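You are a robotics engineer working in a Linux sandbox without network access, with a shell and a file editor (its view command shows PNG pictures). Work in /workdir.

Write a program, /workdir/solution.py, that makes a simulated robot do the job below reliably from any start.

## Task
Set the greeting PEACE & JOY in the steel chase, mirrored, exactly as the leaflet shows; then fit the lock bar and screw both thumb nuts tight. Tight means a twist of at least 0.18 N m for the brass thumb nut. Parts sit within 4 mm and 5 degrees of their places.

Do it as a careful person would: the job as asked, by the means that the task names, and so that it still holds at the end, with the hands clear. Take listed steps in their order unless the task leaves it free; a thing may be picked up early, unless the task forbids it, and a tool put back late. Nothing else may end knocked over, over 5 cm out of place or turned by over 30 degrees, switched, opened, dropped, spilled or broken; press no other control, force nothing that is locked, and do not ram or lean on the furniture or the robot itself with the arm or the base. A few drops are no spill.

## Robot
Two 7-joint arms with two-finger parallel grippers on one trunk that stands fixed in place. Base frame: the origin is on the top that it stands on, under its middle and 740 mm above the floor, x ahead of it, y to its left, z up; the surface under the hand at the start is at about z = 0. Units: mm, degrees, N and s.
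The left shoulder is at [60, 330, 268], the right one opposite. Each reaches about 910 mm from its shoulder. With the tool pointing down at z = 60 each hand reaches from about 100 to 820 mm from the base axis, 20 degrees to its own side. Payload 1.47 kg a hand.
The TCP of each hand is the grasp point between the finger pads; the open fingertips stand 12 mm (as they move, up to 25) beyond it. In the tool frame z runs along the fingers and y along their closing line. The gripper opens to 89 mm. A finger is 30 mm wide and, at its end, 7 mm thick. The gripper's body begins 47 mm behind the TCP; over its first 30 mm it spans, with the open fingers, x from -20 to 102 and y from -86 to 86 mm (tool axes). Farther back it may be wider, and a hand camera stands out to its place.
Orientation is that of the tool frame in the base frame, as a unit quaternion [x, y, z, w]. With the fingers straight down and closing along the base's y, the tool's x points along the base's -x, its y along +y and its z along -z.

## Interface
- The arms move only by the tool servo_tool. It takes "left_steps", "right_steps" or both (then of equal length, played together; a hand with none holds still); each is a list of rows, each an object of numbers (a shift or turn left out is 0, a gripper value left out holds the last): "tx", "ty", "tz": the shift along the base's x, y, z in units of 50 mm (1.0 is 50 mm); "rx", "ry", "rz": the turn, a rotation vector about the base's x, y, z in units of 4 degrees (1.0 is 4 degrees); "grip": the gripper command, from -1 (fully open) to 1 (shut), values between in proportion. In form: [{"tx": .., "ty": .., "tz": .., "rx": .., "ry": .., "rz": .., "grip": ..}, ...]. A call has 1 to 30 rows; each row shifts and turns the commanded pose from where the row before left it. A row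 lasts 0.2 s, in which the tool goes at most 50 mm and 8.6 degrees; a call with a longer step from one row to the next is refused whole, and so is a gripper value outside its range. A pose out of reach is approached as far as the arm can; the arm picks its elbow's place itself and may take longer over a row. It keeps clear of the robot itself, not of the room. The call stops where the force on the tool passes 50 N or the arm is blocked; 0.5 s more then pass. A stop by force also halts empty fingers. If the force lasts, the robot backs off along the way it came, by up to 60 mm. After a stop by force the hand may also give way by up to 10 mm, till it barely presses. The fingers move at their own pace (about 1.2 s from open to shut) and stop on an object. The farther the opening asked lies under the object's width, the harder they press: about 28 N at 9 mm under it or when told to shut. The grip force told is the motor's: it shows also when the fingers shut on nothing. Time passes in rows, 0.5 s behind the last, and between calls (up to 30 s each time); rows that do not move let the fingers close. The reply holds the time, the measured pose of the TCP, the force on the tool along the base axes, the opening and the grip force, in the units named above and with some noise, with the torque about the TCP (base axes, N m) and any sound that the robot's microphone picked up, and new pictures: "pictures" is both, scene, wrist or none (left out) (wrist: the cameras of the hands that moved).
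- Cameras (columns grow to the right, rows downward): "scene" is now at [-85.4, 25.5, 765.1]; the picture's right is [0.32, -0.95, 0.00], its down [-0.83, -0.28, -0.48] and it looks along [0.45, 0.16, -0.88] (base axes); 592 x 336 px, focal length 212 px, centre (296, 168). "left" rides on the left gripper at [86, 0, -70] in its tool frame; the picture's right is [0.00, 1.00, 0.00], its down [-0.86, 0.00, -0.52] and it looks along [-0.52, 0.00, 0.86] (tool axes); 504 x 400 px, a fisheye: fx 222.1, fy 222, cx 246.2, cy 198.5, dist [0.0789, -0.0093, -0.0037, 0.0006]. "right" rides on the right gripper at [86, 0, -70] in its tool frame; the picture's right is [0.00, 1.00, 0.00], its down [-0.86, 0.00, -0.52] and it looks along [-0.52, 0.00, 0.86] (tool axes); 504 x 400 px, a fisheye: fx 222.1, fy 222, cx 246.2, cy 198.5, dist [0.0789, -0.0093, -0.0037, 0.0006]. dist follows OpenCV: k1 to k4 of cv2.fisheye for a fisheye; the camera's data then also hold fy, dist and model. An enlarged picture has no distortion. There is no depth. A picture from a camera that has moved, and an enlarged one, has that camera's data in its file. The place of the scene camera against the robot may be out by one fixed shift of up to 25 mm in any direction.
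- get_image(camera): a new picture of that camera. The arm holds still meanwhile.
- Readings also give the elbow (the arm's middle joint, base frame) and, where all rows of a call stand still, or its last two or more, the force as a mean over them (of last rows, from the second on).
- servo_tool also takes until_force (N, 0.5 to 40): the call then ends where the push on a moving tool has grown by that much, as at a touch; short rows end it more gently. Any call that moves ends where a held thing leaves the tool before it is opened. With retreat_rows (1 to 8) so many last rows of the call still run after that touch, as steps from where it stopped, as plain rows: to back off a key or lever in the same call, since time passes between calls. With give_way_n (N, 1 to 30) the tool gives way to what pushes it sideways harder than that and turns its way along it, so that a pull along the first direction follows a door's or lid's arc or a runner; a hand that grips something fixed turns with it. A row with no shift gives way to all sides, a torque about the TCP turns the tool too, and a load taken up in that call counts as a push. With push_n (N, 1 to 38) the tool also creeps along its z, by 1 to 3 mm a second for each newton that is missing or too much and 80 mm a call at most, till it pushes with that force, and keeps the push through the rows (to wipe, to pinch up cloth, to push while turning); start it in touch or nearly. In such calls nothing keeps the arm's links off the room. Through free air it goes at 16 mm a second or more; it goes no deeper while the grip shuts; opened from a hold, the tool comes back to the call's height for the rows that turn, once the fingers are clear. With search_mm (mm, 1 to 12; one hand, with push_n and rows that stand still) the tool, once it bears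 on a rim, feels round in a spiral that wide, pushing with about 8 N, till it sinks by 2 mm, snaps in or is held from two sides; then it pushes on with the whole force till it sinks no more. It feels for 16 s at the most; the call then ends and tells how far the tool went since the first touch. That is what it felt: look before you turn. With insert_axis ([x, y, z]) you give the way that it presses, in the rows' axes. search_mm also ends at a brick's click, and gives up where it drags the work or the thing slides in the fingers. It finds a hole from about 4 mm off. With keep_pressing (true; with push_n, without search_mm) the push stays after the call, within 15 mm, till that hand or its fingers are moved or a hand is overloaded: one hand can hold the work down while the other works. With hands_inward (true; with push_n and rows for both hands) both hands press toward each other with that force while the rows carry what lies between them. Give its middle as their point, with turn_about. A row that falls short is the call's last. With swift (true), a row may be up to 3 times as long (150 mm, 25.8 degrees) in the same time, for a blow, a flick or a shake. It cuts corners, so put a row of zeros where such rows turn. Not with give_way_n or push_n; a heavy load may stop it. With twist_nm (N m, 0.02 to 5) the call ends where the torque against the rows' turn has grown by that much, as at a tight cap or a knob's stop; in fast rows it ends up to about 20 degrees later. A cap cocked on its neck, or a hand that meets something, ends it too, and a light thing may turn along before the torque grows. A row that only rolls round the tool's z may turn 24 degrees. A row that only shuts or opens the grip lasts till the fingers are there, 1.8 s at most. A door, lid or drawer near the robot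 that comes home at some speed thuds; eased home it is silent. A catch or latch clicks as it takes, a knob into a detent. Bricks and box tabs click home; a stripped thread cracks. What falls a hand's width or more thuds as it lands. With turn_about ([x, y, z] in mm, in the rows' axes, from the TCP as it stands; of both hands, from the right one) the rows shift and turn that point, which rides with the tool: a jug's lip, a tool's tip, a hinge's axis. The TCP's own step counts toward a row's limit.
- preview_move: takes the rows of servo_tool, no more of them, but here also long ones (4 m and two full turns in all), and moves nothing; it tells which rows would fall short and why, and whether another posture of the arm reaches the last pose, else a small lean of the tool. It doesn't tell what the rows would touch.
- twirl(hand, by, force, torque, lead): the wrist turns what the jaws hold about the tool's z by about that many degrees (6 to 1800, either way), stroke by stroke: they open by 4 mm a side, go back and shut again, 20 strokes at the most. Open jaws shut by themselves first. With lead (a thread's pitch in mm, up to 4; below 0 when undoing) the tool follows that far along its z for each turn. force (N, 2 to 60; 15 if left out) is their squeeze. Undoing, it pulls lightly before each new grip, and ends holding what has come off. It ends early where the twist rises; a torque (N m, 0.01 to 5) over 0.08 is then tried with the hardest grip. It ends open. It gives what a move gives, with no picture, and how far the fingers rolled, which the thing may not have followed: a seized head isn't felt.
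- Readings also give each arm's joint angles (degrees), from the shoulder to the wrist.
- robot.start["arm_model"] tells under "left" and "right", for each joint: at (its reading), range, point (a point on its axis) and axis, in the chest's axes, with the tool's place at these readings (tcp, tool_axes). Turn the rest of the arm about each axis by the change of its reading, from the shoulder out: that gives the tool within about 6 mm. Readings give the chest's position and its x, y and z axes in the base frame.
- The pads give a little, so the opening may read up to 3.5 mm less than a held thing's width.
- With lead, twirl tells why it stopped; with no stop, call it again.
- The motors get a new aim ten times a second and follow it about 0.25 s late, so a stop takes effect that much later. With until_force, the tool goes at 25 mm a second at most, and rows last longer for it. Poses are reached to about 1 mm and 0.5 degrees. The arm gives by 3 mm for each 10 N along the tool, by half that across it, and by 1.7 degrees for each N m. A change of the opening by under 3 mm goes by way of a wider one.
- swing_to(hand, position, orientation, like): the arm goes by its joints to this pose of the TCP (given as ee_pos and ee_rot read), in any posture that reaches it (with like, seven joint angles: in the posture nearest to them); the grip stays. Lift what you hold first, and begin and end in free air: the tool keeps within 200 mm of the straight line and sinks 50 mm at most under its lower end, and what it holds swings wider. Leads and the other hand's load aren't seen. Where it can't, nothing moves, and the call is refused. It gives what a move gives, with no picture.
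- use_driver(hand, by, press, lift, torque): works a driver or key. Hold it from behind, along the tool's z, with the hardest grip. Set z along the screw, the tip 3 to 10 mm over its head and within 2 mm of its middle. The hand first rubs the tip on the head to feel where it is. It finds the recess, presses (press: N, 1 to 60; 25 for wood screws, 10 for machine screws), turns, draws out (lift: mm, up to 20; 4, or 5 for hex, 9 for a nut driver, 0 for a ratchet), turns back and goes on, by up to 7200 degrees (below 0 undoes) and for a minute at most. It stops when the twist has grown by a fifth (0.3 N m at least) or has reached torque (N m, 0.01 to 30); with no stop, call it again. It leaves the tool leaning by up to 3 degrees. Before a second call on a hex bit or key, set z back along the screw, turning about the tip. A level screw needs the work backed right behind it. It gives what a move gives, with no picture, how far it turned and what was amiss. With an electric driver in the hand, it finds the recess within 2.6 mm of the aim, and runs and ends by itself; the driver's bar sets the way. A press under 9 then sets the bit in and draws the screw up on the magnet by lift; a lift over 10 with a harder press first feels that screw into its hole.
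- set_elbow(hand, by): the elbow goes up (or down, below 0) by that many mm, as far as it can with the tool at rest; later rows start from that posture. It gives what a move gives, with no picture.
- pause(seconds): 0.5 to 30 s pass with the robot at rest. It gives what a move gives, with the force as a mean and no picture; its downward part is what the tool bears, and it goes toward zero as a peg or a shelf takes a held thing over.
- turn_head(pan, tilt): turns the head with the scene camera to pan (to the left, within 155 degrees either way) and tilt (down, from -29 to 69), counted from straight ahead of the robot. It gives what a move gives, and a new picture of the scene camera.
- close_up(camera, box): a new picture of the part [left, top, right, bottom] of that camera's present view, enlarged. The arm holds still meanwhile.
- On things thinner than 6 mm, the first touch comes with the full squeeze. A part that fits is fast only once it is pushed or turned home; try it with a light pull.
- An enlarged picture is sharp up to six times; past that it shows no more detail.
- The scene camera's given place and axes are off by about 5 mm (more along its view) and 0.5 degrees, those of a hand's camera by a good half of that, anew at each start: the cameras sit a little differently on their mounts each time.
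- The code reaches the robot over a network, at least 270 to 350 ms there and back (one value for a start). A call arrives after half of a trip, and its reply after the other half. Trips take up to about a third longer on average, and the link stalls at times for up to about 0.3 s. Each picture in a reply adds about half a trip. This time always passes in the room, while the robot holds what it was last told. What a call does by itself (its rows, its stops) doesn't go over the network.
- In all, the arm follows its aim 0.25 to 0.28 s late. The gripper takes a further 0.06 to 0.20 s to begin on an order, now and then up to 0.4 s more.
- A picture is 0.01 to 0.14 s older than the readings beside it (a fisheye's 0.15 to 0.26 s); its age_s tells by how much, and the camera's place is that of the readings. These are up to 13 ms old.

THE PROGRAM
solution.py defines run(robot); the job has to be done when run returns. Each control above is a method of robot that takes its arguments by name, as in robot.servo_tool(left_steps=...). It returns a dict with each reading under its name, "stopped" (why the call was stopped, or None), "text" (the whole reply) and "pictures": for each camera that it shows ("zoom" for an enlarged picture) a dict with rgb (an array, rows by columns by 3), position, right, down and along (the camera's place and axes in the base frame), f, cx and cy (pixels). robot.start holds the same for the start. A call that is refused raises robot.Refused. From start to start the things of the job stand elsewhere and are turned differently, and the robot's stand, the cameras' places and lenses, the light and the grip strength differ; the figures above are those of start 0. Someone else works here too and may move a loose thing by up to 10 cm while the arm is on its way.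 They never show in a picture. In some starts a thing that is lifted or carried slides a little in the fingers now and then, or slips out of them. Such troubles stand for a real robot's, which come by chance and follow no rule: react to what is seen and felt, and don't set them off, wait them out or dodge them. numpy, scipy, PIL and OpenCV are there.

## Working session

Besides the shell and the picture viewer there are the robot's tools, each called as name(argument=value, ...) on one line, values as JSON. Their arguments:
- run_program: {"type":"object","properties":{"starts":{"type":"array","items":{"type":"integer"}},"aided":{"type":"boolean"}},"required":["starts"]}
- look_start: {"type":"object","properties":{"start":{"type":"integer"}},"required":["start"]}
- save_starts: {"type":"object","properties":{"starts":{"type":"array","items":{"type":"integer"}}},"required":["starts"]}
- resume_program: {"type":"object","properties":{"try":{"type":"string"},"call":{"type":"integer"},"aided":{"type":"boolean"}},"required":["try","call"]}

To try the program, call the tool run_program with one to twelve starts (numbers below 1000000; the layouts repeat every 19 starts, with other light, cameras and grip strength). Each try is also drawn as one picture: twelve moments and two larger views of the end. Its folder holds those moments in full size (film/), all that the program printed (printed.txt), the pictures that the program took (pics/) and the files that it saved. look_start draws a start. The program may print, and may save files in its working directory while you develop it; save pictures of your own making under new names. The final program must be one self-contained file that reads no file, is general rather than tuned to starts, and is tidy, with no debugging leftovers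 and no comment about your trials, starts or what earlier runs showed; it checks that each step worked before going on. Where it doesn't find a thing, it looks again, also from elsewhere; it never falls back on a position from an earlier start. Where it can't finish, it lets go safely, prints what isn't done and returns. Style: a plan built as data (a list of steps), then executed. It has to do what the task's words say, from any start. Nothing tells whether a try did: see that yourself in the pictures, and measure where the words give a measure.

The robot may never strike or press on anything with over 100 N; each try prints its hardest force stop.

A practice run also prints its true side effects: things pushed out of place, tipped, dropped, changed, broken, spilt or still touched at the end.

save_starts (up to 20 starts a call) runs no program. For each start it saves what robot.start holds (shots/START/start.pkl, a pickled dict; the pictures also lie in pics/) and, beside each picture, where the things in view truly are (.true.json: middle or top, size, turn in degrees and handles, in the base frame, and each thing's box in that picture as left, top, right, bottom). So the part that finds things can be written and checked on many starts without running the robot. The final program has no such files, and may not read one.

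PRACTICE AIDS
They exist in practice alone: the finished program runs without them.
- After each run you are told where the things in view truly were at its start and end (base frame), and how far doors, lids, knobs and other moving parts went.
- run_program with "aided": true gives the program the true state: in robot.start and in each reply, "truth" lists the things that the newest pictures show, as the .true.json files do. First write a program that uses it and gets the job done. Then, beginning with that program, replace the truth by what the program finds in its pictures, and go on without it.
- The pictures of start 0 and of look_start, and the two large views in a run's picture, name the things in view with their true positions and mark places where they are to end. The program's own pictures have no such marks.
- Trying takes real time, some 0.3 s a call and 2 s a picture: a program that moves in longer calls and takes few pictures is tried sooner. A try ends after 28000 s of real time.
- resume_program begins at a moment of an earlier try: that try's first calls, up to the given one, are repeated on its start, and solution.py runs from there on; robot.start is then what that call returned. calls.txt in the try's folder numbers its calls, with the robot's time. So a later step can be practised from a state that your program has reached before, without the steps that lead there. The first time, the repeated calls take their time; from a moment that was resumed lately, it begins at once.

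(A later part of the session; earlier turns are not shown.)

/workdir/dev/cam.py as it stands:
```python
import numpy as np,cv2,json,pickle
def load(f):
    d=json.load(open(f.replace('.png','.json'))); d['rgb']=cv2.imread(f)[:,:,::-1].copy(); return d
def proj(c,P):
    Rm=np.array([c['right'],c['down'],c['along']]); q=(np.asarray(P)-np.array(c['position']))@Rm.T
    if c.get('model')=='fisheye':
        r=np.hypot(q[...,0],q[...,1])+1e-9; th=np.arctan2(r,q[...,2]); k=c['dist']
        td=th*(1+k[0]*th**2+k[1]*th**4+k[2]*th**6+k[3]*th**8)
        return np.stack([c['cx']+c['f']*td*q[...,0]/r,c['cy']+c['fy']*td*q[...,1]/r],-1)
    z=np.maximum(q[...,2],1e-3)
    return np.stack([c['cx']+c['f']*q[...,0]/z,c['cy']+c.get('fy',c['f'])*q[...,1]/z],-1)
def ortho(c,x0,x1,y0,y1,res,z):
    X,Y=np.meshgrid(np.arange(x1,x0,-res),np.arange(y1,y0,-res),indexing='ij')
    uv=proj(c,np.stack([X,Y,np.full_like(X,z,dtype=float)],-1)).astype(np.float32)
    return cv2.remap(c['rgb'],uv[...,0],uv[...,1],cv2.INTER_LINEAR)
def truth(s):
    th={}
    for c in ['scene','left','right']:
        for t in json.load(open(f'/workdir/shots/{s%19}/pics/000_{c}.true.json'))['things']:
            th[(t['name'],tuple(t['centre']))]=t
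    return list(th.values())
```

run_program(starts=[0,1,2,3,4,5,6,7,8,9], aided=true)

```text
start 0: the program ran to its end; ended at 77 s after 50 calls; force stops 0; side effects: none; picture: runs/006_start0/film.png
truly, at the start (base frame, mm): steel type chase middle [274.0, 219.0, 16.0], turned -103.0 degrees; red star type middle [145.0, -51.0, 12.0], turned -89.0 degrees; letter e type middle [201.0, 441.0, 12.0], turned -65.0 degrees; letter c type middle [443.0, 72.0, 12.0], turned -87.0 degrees; letter a type middle [345.0, 487.0, 12.0], turned -87.0 degrees; letter e type middle [266.0, -80.0, 12.0], turned -91.0 degrees; letter p type middle [279.0, 410.0, 12.0], turned -136.0 degrees; red star type middle [539.0, 364.0, 12.0], turned -92.0 degrees; grey spacer middle [364.0, 398.0, 10.0], turned -91.0 degrees; green tree type middle [358.0, -60.0, 12.0], turned -52.0 degrees; letter y type middle [145.0, 384.0, 12.0], turned -84.0 degrees; letter o type middle [172.0, 24.0, 12.0], turned -65.0 degrees; letter j type middle [267.0, 462.0, 12.0], turned -82.0 degrees; ampersand type middle [282.0, 40.0, 12.0], turned -96.0 degrees; grey spacer middle [339.0, 19.0, 10.0], turned -76.0 degrees; alloy lock bar middle [423.0, 318.0, 6.0], turned 7.0 degrees
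truly, at the end (base frame, mm): steel type chase middle [274.0, 219.0, 16.0], turned -103.0 degrees; red star type middle [145.0, -51.0, 12.0], turned -89.0 degrees; letter e type middle [201.0, 441.0, 12.0], turned -65.0 degrees; letter c type middle [443.0, 72.0, 12.0], turned -87.0 degrees; letter a type middle [345.0, 487.0, 12.0], turned -87.0 degrees; letter e type middle [266.0, -80.0, 12.0], turned -91.0 degrees; letter p type middle [279.0, 410.0, 12.0], turned -136.0 degrees; red star type middle [539.0, 364.0, 12.0], turned -92.0 degrees; grey spacer middle [364.0, 398.0, 10.0], turned -91.0 degrees; green tree type middle [358.0, -60.0, 12.0], turned -52.0 degrees; letter y type middle [145.0, 384.0, 12.0], turned -84.0 degrees; letter o type middle [172.0, 24.0, 12.0], turned -65.0 degrees; letter j type middle [267.0, 462.0, 12.0], turned -82.0 degrees; ampersand type middle [282.0, 40.0, 12.0], turned -96.0 degrees; grey spacer middle [339.0, 19.0, 10.0], turned -76.0 degrees; alloy lock bar middle [423.0, 318.0, 6.0], turned 7.0 degrees

start 1: the program ran to its end; ended at 37 s after 26 calls; force stops 0; side effects: none; picture: runs/006_start1/film.png
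truly, at the start (base frame, mm): steel type chase middle [242.0, 274.0, 16.0], turned -69.0 degrees; red star type middle [202.0, 12.0, 12.0], turned -109.0 degrees; letter e type middle [159.0, 448.0, 12.0], turned -87.0 degrees; letter c type middle [442.0, 43.0, 12.0], turned -75.0 degrees; letter a type middle [343.0, 559.0, 12.0], turned -107.0 degrees; letter e type middle [404.0, 104.0, 12.0], turned -117.0 degrees; letter p type middle [290.0, 452.0, 12.0], turned -75.0 degrees; red star type middle [359.0, 452.0, 12.0], turned -93.0 degrees; grey spacer middle [423.0, 451.0, 10.0], turned -61.0 degrees; green tree type middle [362.0, 45.0, 12.0], turned -82.0 degrees; letter y type middle [266.0, 561.0, 12.0], turned -86.0 degrees; letter o type middle [162.0, 99.0, 12.0], turned -103.0 degrees; letter j type middle [174.0, 514.0, 12.0], turned -80.0 degrees; ampersand type middle [274.0, 66.0, 12.0], turned -84.0 degrees; grey spacer middle [343.0, 100.0, 10.0], turned -64.0 degrees; alloy lock bar middle [390.0, 344.0, 6.0], turned 11.0 degrees
truly, at the end (base frame, mm): steel type chase middle [242.0, 274.0, 16.0], turned -69.0 degrees; red star type middle [202.0, 12.0, 12.0], turned -109.0 degrees; letter e type middle [159.0, 448.0, 12.0], turned -87.0 degrees; letter c type middle [442.0, 43.0, 12.0], turned -75.0 degrees; letter a type middle [343.0, 559.0, 12.0], turned -107.0 degrees; letter e type middle [404.0, 104.0, 12.0], turned -117.0 degrees; letter p type middle [290.0, 452.0, 12.0], turned -75.0 degrees; red star type middle [359.0, 452.0, 12.0], turned -93.0 degrees; grey spacer middle [423.0, 451.0, 10.0], turned -61.0 degrees; green tree type middle [362.0, 45.0, 12.0], turned -82.0 degrees; letter y type middle [266.0, 561.0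, 12.0], turned -86.0 degrees; letter o type middle [162.0, 99.0, 12.0], turned -103.0 degrees; letter j type middle [174.0, 514.0, 12.0], turned -80.0 degrees; ampersand type middle [274.0, 66.0, 12.0], turned -84.0 degrees; grey spacer middle [343.0, 100.0, 10.0], turned -64.0 degrees; alloy lock bar middle [390.0, 344.0, 6.0], turned 11.0 degrees

start 2: the program ran to its end; ended at 37 s after 26 calls; force stops 0; side effects: none; picture: runs/006_start2/film.png
truly, at the start (base frame, mm): steel type chase middle [252.0, 268.0, 16.0], turned -61.0 degrees; red star type middle [209.0, 68.0, 12.0], turned -68.0 degrees; letter e type middle [234.0, 463.0, 12.0], turned -103.0 degrees; letter c type middle [422.0, 42.0, 12.0], turned -77.0 degrees; letter a type middle [353.0, 512.0, 12.0], turned -45.0 degrees; letter e type middle [203.0, -9.0, 12.0], turned -78.0 degrees; letter p type middle [307.0, 449.0, 12.0], turned -115.0 degrees; red star type middle [423.0, 497.0, 12.0], turned -101.0 degrees; grey spacer middle [401.0, 440.0, 10.0], turned -92.0 degrees; green tree type middle [451.0, 112.0, 12.0], turned -114.0 degrees; letter y type middle [217.0, 560.0, 12.0], turned -72.0 degrees; letter o type middle [127.0, 80.0, 12.0], turned -66.0 degrees; letter j type middle [291.0, 495.0, 12.0], turned -82.0 degrees; ampersand type middle [282.0, 79.0, 12.0], turned -108.0 degrees; grey spacer middle [364.0, 95.0, 10.0], turned -69.0 degrees; alloy lock bar middle [428.0, 342.0, 6.0], turned 20.0 degrees
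truly, at the end (base frame, mm): steel type chase middle [252.0, 268.0, 16.0], turned -61.0 degrees; red star type middle [209.0, 68.0, 12.0], turned -68.0 degrees; letter e type middle [234.0, 463.0, 12.0], turned -103.0 degrees; letter c type middle [422.0, 42.0, 12.0], turned -77.0 degrees; letter a type middle [353.0, 512.0, 12.0], turned -45.0 degrees; letter e type middle [203.0, -9.0, 12.0], turned -78.0 degrees; letter p type middle [307.0, 449.0, 12.0], turned -115.0 degrees; red star type middle [423.0, 497.0, 12.0], turned -101.0 degrees; grey spacer middle [401.0, 440.0, 10.0], turned -92.0 degrees; green tree type middle [451.0, 112.0, 12.0], turned -114.0 degrees; letter y type middle [217.0, 560.0, 12.0], turned -72.0 degrees; letter o type middle [127.0, 80.0, 12.0], turned -66.0 degrees; letter j type middle [291.0, 495.0, 12.0], turned -82.0 degrees; ampersand type middle [282.0, 79.0, 12.0], turned -108.0 degrees; grey spacer middle [364.0, 95.0, 10.0], turned -69.0 degrees; alloy lock bar middle [428.0, 342.0, 6.0], turned 20.0 degrees

start 3: the program ran to its end; ended at 40 s after 26 calls; force stops 0; side effects: none; picture: runs/006_start3/film.png
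truly, at the start (base frame, mm): steel type chase middle [277.0, 221.0, 16.0], turned -106.0 degrees; red star type middle [98.0, 83.0, 12.0], turned -104.0 degrees; letter e type middle [198.0, 396.0, 12.0], turned -96.0 degrees; letter c type middle [453.0, -5.0, 12.0], turned -91.0 degrees; letter a type middle [307.0, 509.0, 12.0], turned -80.0 degrees; letter e type middle [182.0, -23.0, 12.0], turned -120.0 degrees; letter p type middle [336.0, 411.0, 12.0], turned -67.0 degrees; red star type middle [401.0, 522.0, 12.0], turned -63.0 degrees; grey spacer middle [398.0, 409.0, 10.0], turned -105.0 degrees; green tree type middle [340.0, -44.0, 12.0], turned -85.0 degrees; letter y type middle [211.0, 456.0, 12.0], turned -97.0 degrees; letter o type middle [170.0, 38.0, 12.0], turned -123.0 degrees; letter j type middle [234.0, 502.0, 12.0], turned -106.0 degrees; ampersand type middle [278.0, 29.0, 12.0], turned -103.0 degrees; grey spacer middle [361.0, 36.0, 10.0], turned -92.0 degrees; alloy lock bar middle [430.0, 297.0, 6.0], turned -13.0 degrees
truly, at the end (base frame, mm): steel type chase middle [277.0, 221.0, 16.0], turned -106.0 degrees; red star type middle [98.0, 83.0, 12.0], turned -104.0 degrees; letter e type middle [198.0, 396.0, 12.0], turned -96.0 degrees; letter c type middle [453.0, -5.0, 12.0], turned -91.0 degrees; letter a type middle [307.0, 509.0, 12.0], turned -80.0 degrees; letter e type middle [182.0, -23.0, 12.0], turned -120.0 degrees; letter p type middle [336.0, 411.0, 12.0], turned -67.0 degrees; red star type middle [401.0, 522.0, 12.0], turned -63.0 degrees; grey spacer middle [398.0, 409.0, 10.0], turned -105.0 degrees; green tree type middle [340.0, -44.0, 12.0], turned -85.0 degrees; letter y type middle [211.0, 456.0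, 12.0], turned -97.0 degrees; letter o type middle [170.0, 38.0, 12.0], turned -123.0 degrees; letter j type middle [234.0, 502.0, 12.0], turned -106.0 degrees; ampersand type middle [278.0, 29.0, 12.0], turned -103.0 degrees; grey spacer middle [361.0, 36.0, 10.0], turned -92.0 degrees; alloy lock bar middle [430.0, 297.0, 6.0], turned -13.0 degrees

start 4: the program ran to its end; ended at 38 s after 26 calls; force stops 0; side effects: none; picture: runs/006_start4/film.png
truly, at the start (base frame, mm): steel type chase middle [252.0, 167.0, 16.0], turned -84.0 degrees; red star type middle [183.0, -87.0, 12.0], turned -84.0 degrees; letter e type middle [76.0, 219.0, 12.0], turned -112.0 degrees; letter c type middle [426.0, 17.0, 12.0], turned -97.0 degrees; letter a type middle [354.0, 401.0, 12.0], turned -90.0 degrees; letter e type middle [241.0, -82.0, 12.0], turned -89.0 degrees; letter p type middle [284.0, 341.0, 12.0], turned -101.0 degrees; red star type middle [425.0, 404.0, 12.0], turned -59.0 degrees; grey spacer middle [359.0, 334.0, 10.0], turned -84.0 degrees; green tree type middle [360.0, -78.0, 12.0], turned -61.0 degrees; letter y type middle [177.0, 393.0, 12.0], turned -84.0 degrees; letter o type middle [82.0, 88.0, 12.0], turned -73.0 degrees; letter j type middle [272.0, 455.0, 12.0], turned -51.0 degrees; ampersand type middle [283.0, -21.0, 12.0], turned -65.0 degrees; grey spacer middle [364.0, -3.0, 10.0], turned -110.0 degrees; alloy lock bar middle [422.0, 284.0, 6.0], turned 2.0 degrees
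truly, at the end (base frame, mm): steel type chase middle [252.0, 167.0, 16.0], turned -84.0 degrees; red star type middle [183.0, -87.0, 12.0], turned -84.0 degrees; letter e type middle [76.0, 219.0, 12.0], turned -112.0 degrees; letter c type middle [426.0, 17.0, 12.0], turned -97.0 degrees; letter a type middle [354.0, 401.0, 12.0], turned -90.0 degrees; letter e type middle [241.0, -82.0, 12.0], turned -89.0 degrees; letter p type middle [284.0, 341.0, 12.0], turned -101.0 degrees; red star type middle [425.0, 404.0, 12.0], turned -59.0 degrees; grey spacer middle [359.0, 334.0, 10.0], turned -84.0 degrees; green tree type middle [360.0, -78.0, 12.0], turned -61.0 degrees; letter y type middle [177.0, 393.0, 12.0], turned -84.0 degrees; letter o type middle [82.0, 88.0, 12.0], turned -73.0 degrees; letter j type middle [272.0, 455.0, 12.0], turned -51.0 degrees; ampersand type middle [283.0, -21.0, 12.0], turned -65.0 degrees; grey spacer middle [364.0, -3.0, 10.0], turned -110.0 degrees; alloy lock bar middle [422.0, 284.0, 6.0], turned 2.0 degrees

start 5: the program ran to its end; ended at 40 s after 26 calls; force stops 0; side effects: none; picture: runs/006_start5/film.png
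truly, at the start (base frame, mm): steel type chase middle [304.0, 307.0, 16.0], turned -85.0 degrees; red star type middle [195.0, 67.0, 12.0], turned -135.0 degrees; letter e type middle [162.0, 376.0, 12.0], turned -118.0 degrees; letter c type middle [407.0, 117.0, 12.0], turned -96.0 degrees; letter a type middle [347.0, 547.0, 12.0], turned -79.0 degrees; letter e type middle [262.0, 22.0, 12.0], turned -66.0 degrees; letter p type middle [278.0, 499.0, 12.0], turned -115.0 degrees; red star type middle [310.0, 646.0, 12.0], turned -69.0 degrees; grey spacer middle [343.0, 482.0, 10.0], turned -104.0 degrees; green tree type middle [385.0, 62.0, 12.0], turned -68.0 degrees; letter y type middle [104.0, 454.0, 12.0], turned -121.0 degrees; letter o type middle [82.0, 197.0, 12.0], turned -102.0 degrees; letter j type middle [268.0, 583.0, 12.0], turned -62.0 degrees; ampersand type middle [284.0, 127.0, 12.0], turned -83.0 degrees; grey spacer middle [351.0, 119.0, 10.0], turned -78.0 degrees; alloy lock bar middle [416.0, 448.0, 6.0], turned -7.0 degrees
truly, at the end (base frame, mm): steel type chase middle [304.0, 307.0, 16.0], turned -85.0 degrees; red star type middle [195.0, 67.0, 12.0], turned -135.0 degrees; letter e type middle [162.0, 376.0, 12.0], turned -118.0 degrees; letter c type middle [407.0, 117.0, 12.0], turned -96.0 degrees; letter a type middle [347.0, 547.0, 12.0], turned -79.0 degrees; letter e type middle [262.0, 22.0, 12.0], turned -66.0 degrees; letter p type middle [278.0, 499.0, 12.0], turned -115.0 degrees; red star type middle [310.0, 646.0, 12.0], turned -69.0 degrees; grey spacer middle [343.0, 482.0, 10.0], turned -104.0 degrees; green tree type middle [385.0, 62.0, 12.0], turned -68.0 degrees; letter y type middle [104.0, 454.0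, 12.0], turned -121.0 degrees; letter o type middle [82.0, 197.0, 12.0], turned -102.0 degrees; letter j type middle [268.0, 583.0, 12.0], turned -62.0 degrees; ampersand type middle [284.0, 127.0, 12.0], turned -83.0 degrees; grey spacer middle [351.0, 119.0, 10.0], turned -78.0 degrees; alloy lock bar middle [416.0, 448.0, 6.0], turned -7.0 degrees

start 6: the program ran to its end; ended at 39 s after 26 calls; force stops 0; side effects: none; picture: runs/006_start6/film.png
truly, at the start (base frame, mm): steel type chase middle [294.0, 261.0, 16.0], turned -92.0 degrees; red star type middle [227.0, -9.0, 12.0], turned -77.0 degrees; letter e type middle [222.0, 473.0, 12.0], turned -104.0 degrees; letter c type middle [448.0, 90.0, 12.0], turned -103.0 degrees; letter a type middle [330.0, 565.0, 12.0], turned -51.0 degrees; letter e type middle [168.0, -2.0, 12.0], turned -114.0 degrees; letter p type middle [292.0, 439.0, 12.0], turned -120.0 degrees; red star type middle [353.0, 492.0, 12.0], turned -124.0 degrees; grey spacer middle [418.0, 446.0, 10.0], turned -61.0 degrees; green tree type middle [388.0, -21.0, 12.0], turned -71.0 degrees; letter y type middle [133.0, 400.0, 12.0], turned -132.0 degrees; letter o type middle [115.0, 138.0, 12.0], turned -67.0 degrees; letter j type middle [212.0, 526.0, 12.0], turned -91.0 degrees; ampersand type middle [270.0, 96.0, 12.0], turned -92.0 degrees; grey spacer middle [361.0, 81.0, 10.0], turned -86.0 degrees; alloy lock bar middle [398.0, 336.0, 6.0], turned 3.0 degrees
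truly, at the end (base frame, mm): steel type chase middle [294.0, 261.0, 16.0], turned -92.0 degrees; red star type middle [227.0, -9.0, 12.0], turned -77.0 degrees; letter e type middle [222.0, 473.0, 12.0], turned -104.0 degrees; letter c type middle [448.0, 90.0, 12.0], turned -103.0 degrees; letter a type middle [330.0, 565.0, 12.0], turned -51.0 degrees; letter e type middle [168.0, -2.0, 12.0], turned -114.0 degrees; letter p type middle [292.0, 439.0, 12.0], turned -120.0 degrees; red star type middle [353.0, 492.0, 12.0], turned -124.0 degrees; grey spacer middle [418.0, 446.0, 10.0], turned -61.0 degrees; green tree type middle [388.0, -21.0, 12.0], turned -71.0 degrees; letter y type middle [133.0, 400.0, 12.0], turned -132.0 degrees; letter o type middle [115.0, 138.0, 12.0], turned -67.0 degrees; letter j type middle [212.0, 526.0, 12.0], turned -91.0 degrees; ampersand type middle [270.0, 96.0, 12.0], turned -92.0 degrees; grey spacer middle [361.0, 81.0, 10.0], turned -86.0 degrees; alloy lock bar middle [398.0, 336.0, 6.0], turned 3.0 degrees

start 7: the program ran to its end; ended at 38 s after 26 calls; force stops 0; side effects: none; picture: runs/006_start7/film.png
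truly, at the start (base frame, mm): steel type chase middle [288.0, 285.0, 16.0], turned -89.0 degrees; red star type middle [186.0, 67.0, 12.0], turned -105.0 degrees; letter e type middle [200.0, 453.0, 12.0], turned -103.0 degrees; letter c type middle [422.0, 87.0, 12.0], turned -64.0 degrees; letter a type middle [329.0, 561.0, 12.0], turned -76.0 degrees; letter e type middle [343.0, 23.0, 12.0], turned -79.0 degrees; letter p type middle [286.0, 461.0, 12.0], turned -83.0 degrees; red star type middle [416.0, 553.0, 12.0], turned -77.0 degrees; grey spacer middle [386.0, 448.0, 10.0], turned -108.0 degrees; green tree type middle [404.0, 11.0, 12.0], turned -74.0 degrees; letter y type middle [193.0, 542.0, 12.0], turned -59.0 degrees; letter o type middle [142.0, 174.0, 12.0], turned -77.0 degrees; letter j type middle [253.0, 550.0, 12.0], turned -67.0 degrees; ampersand type middle [278.0, 89.0, 12.0], turned -104.0 degrees; grey spacer middle [347.0, 77.0, 10.0], turned -89.0 degrees; alloy lock bar middle [416.0, 297.0, 6.0], turned -4.0 degrees
truly, at the end (base frame, mm): steel type chase middle [288.0, 285.0, 16.0], turned -89.0 degrees; red star type middle [186.0, 67.0, 12.0], turned -105.0 degrees; letter e type middle [200.0, 453.0, 12.0], turned -103.0 degrees; letter c type middle [422.0, 87.0, 12.0], turned -64.0 degrees; letter a type middle [329.0, 561.0, 12.0], turned -76.0 degrees; letter e type middle [343.0, 23.0, 12.0], turned -79.0 degrees; letter p type middle [286.0, 461.0, 12.0], turned -83.0 degrees; red star type middle [416.0, 553.0, 12.0], turned -77.0 degrees; grey spacer middle [386.0, 448.0, 10.0], turned -108.0 degrees; green tree type middle [404.0, 11.0, 12.0], turned -74.0 degrees; letter y type middle [193.0, 542.0, 12.0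], turned -59.0 degrees; letter o type middle [142.0, 174.0, 12.0], turned -77.0 degrees; letter j type middle [253.0, 550.0, 12.0], turned -67.0 degrees; ampersand type middle [278.0, 89.0, 12.0], turned -104.0 degrees; grey spacer middle [347.0, 77.0, 10.0], turned -89.0 degrees; alloy lock bar middle [416.0, 297.0, 6.0], turned -4.0 degrees

start 8: the program ran to its end; ended at 42 s after 26 calls; force stops 0; side effects: none; picture: runs/006_start8/film.png
truly, at the start (base frame, mm): steel type chase middle [266.0, 273.0, 16.0], turned -92.0 degrees; red star type middle [194.0, -15.0, 12.0], turned -110.0 degrees; letter e type middle [225.0, 479.0, 12.0], turned -59.0 degrees; letter c type middle [410.0, 79.0, 12.0], turned -104.0 degrees; letter a type middle [352.0, 520.0, 12.0], turned -47.0 degrees; letter e type middle [294.0, -24.0, 12.0], turned -126.0 degrees; letter p type middle [288.0, 462.0, 12.0], turned -75.0 degrees; red star type middle [437.0, 533.0, 12.0], turned -86.0 degrees; grey spacer middle [375.0, 457.0, 10.0], turned -64.0 degrees; green tree type middle [444.0, 7.0, 12.0], turned -105.0 degrees; letter y type middle [124.0, 493.0, 12.0], turned -86.0 degrees; letter o type middle [148.0, 92.0, 12.0], turned -119.0 degrees; letter j type middle [204.0, 535.0, 12.0], turned -98.0 degrees; ampersand type middle [277.0, 97.0, 12.0], turned -97.0 degrees; grey spacer middle [337.0, 89.0, 10.0], turned -93.0 degrees; alloy lock bar middle [410.0, 352.0, 6.0], turned -14.0 degrees
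truly, at the end (base frame, mm): steel type chase middle [266.0, 273.0, 16.0], turned -92.0 degrees; red star type middle [194.0, -15.0, 12.0], turned -110.0 degrees; letter e type middle [225.0, 479.0, 12.0], turned -59.0 degrees; letter c type middle [410.0, 79.0, 12.0], turned -104.0 degrees; letter a type middle [352.0, 520.0, 12.0], turned -47.0 degrees; letter e type middle [294.0, -24.0, 12.0], turned -126.0 degrees; letter p type middle [288.0, 462.0, 12.0], turned -75.0 degrees; red star type middle [437.0, 533.0, 12.0], turned -86.0 degrees; grey spacer middle [375.0, 457.0, 10.0], turned -64.0 degrees; green tree type middle [444.0, 7.0, 12.0], turned -105.0 degrees; letter y type middle [124.0, 493.0, 12.0], turned -86.0 degrees; letter o type middle [148.0, 92.0, 12.0], turned -119.0 degrees; letter j type middle [204.0, 535.0, 12.0], turned -98.0 degrees; ampersand type middle [277.0, 97.0, 12.0], turned -97.0 degrees; grey spacer middle [337.0, 89.0, 10.0], turned -93.0 degrees; alloy lock bar middle [410.0, 352.0, 6.0], turned -14.0 degrees

start 9: the program ran to its end; ended at 38 s after 26 calls; force stops 0; side effects: none; picture: runs/006_start9/film.png
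truly, at the start (base frame, mm): steel type chase middle [230.0, 274.0, 16.0], turned -67.0 degrees; red star type middle [168.0, 7.0, 12.0], turned -124.0 degrees; letter e type middle [183.0, 462.0, 12.0], turned -120.0 degrees; letter c type middle [441.0, 76.0, 12.0], turned -100.0 degrees; letter a type middle [283.0, 567.0, 12.0], turned -85.0 degrees; letter e type middle [296.0, -6.0, 12.0], turned -62.0 degrees; letter p type middle [282.0, 450.0, 12.0], turned -96.0 degrees; red star type middle [463.0, 543.0, 12.0], turned -62.0 degrees; grey spacer middle [361.0, 459.0, 10.0], turned -72.0 degrees; green tree type middle [425.0, -2.0, 12.0], turned -55.0 degrees; letter y type middle [103.0, 490.0, 12.0], turned -132.0 degrees; letter o type middle [144.0, 91.0, 12.0], turned -85.0 degrees; letter j type middle [379.0, 539.0, 12.0], turned -85.0 degrees; ampersand type middle [279.0, 70.0, 12.0], turned -84.0 degrees; grey spacer middle [353.0, 95.0, 10.0], turned -80.0 degrees; alloy lock bar middle [384.0, 348.0, 6.0], turned 4.0 degrees
truly, at the end (base frame, mm): steel type chase middle [230.0, 274.0, 16.0], turned -67.0 degrees; red star type middle [168.0, 7.0, 12.0], turned -124.0 degrees; letter e type middle [183.0, 462.0, 12.0], turned -120.0 degrees; letter c type middle [441.0, 76.0, 12.0], turned -100.0 degrees; letter a type middle [283.0, 567.0, 12.0], turned -85.0 degrees; letter e type middle [296.0, -6.0, 12.0], turned -62.0 degrees; letter p type middle [282.0, 450.0, 12.0], turned -96.0 degrees; red star type middle [463.0, 543.0, 12.0], turned -62.0 degrees; grey spacer middle [361.0, 459.0, 10.0], turned -72.0 degrees; green tree type middle [425.0, -2.0, 12.0], turned -55.0 degrees; letter y type middle [103.0, 490.0, 12.0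], turned -132.0 degrees; letter o type middle [144.0, 91.0, 12.0], turned -85.0 degrees; letter j type middle [379.0, 539.0, 12.0], turned -85.0 degrees; ampersand type middle [279.0, 70.0, 12.0], turned -84.0 degrees; grey spacer middle [353.0, 95.0, 10.0], turned -80.0 degrees; alloy lock bar middle [384.0, 348.0, 6.0], turned 4.0 degrees
```

```bash
cd /workdir; ls runs; tail -n +12 runs/006_start0/out.txt | cut -c1-250 | grep -v -E "^(right|chest|head)"
```

```text
002_start0
003_start0
004_start0
005_start0
006_start0
006_start1
006_start2
006_start3
006_start4
006_start5
006_start6
006_start7
006_start8
006_start9
mv left [330 300  80] -> [326.3, 299.7, 78.5] [0.24 0.08 0.4 ] [-0.9, -24.3, 9.0, 168.0, 5.9, 36.2, 93.0] [-0.8, 0.1, 0.3] None
(0, 0, 0) [-0.1  0.3  0.1] [-0.1 -0.1 -0.1] 44.0
(0, 0, 0) [0. 0. 0.] [0. 0. 0.] 45.5
(0.5, 0, 0) [1.9 0.8 0.7] [0. 0. 0.] 46.9
(0.5, 0, 0) [0.1 0.4 1.1] [0. 0. 0.] 48.3
(-0.3, 0, 0) [ 0.4 -0.1  0. ] [0. 0. 0.] 49.8
(-0.3, 0, 0) [0.3 0.  0. ] [0. 0. 0.] 51.3
(0, 1, 0) [-0.1 -1.   0. ] [0. 0. 0.] 52.8
(0, -0.2, 0) [ 0.   0.2 -0.1] [0. 0. 0.] 54.2
(0, 0, -2) [ 0.1 -0.1 -0.3] [-0.1  0.1  0. ] 55.7
(0, 0, -2) [0.  0.2 0. ] [0. 0. 0.] 57.1
(0, 0, -5) [0.6 0.6 0.1] [ 0.1 -0.1 -0. ] 58.5
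(0, 0, -5) [-0.7 -0.2  0.2] [0. 0. 0.] 60.0
(0, 0, -10) [ 0.2  0.1 -1. ] [-0.1  0.1  0. ] 61.4
(0, 0, 10) [-0.1 -0.2  0.8] [-0.1 -0.1  0. ] 62.8
(0, 0, -10) [-0.6  0.  -0.2] [0.1 0.1 0. ] 64.2
(0, 0, 10) [ 1.6 -0.7 -0.2] [ 0.1 -0.1 -0. ] 65.7
(0, 20, 0) [-0.9  1.4 -0.8] [-0.2  0.2  0.1] 67.1
(0, -20, 0) [-0.2 -1.4  0.2] [ 0.2 -0.2 -0.1] 68.5
(0, 20, 0) [-0.5  0.7 -0.2] [-0.2 -0.   0.1] 70.0
(0, -20, 0) [ 1.  -0.6  0.5] [ 0.2  0.  -0.1] 71.4
(0, 0, 0) [-0.2  0.3 -0.1] [0. 0. 0.] 72.8
(0, 0, 0) [0. 0. 0.] [0. 0. 0.] 74.3
mv left [150 330 120] -> [206.7, 319.0, 103.4] [-0.08 -0.41 -0.16] [47.0, -105.0, -54.6, 181.2, -54.6, 104.0, 137.8] [0.4, 0.2, -0.7] None
time: 76.9
left_ee_pos: [206.7, 319.0, 103.4]
left_ee_rot: [0.708, 0.706, 0.002, 0.003]
left_ft_force: [0.4, 0.2, -0.7]
left_torque: [0.03, 0.01, -0.01]
left_gripper_width: 48.7
left_grip_force: 0.1
left_joint angles: [47.0, -105.0, -54.6, 181.2, -54.6, 104.0, 137.8]
left_elbow: [-107.1, 573.5, 221.0]
left hand out of reach, approached as far as the arm can: row 4 (row 4: the arm would meet the robot's body; short by 22.0 mm and 0.0 degrees)
left joints allow a turn about the tool's z of: [240.0, -30.0]
```

```bash
cd /workdir
cd dev; cat > t5.py <<'E'
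from cam import *
ims=[];lf=[]
for s in range(10):
    L=pickle.load(open(f'/workdir/runs/006_start{s}/log.pkl','rb'))
    lf.append(cv2.resize([l for l in L if l['tag']=='leaf'][0]['pic']['rgb'],(396,225),interpolation=cv2.INTER_AREA))
    if s in (9,5): ims+= [cv2.resize(l['pic']['rgb'],(330,330),interpolation=cv2.INTER_AREA) for l in L if l['tag']!='leaf'][(0 if s==9 else 4):]
cv2.imwrite('a.png',np.vstack([np.hstack(ims[i*6:i*6+6]) for i in range(3)]+[np.hstack(lf[:5]),np.hstack(lf[5:])])[:,:,::-1])
E
python3 t5.py; grep -h -v "None$" ../runs/006_start[1-9]/out.txt | head; head -11 ../runs/006_start5/out.txt | cut -d']' -f1,4
```

```text
mv right [410 160 230] [41.7, 27.3, 16.5, 81.8, -8.0, 72.1, -121.0
mv right [410 -20 230] [28.2, -0.6, 13.9, 117.1, 0.2, 63.3, -138.0
mv right [300  20 230] [30.0, -10.2, 23.8, 126.1, 4.7, 63.2, -38.7
mv right [190 -10 230] [27.5, -30.2, 35.6, 139.8, 18.5, 66.5, 50.9
mv right [190 150 230] [24.3, 9.1, 53.0, 110.1, -7.5, 64.6, 79.4
mv right [ 330 -220  280] [24.2, -37.9, -1.8, 141.3, -0.9, 76.5, -67.4
mv left [410 500 230] [-70.1, -20.8, 39.8, 132.4, 14.6, 64.6, 141.5
mv left [410 350 230] [-57.3, -33.7, 46.2, 137.6, 25.5, 69.3, 148.9
mv left [330 330 230] [-28.5, -46.2, 23.7, 151.2, 17.7, 72.9, 73.3
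mv left [280 320 230] [-2.2, -54.4, 3.2, 157.8, 2.7, 76.8, -0.9
mv left [190 510 230] [-18.4, -60.9, -26.0, 156.6, -22.6, 81.9, -28.5
```

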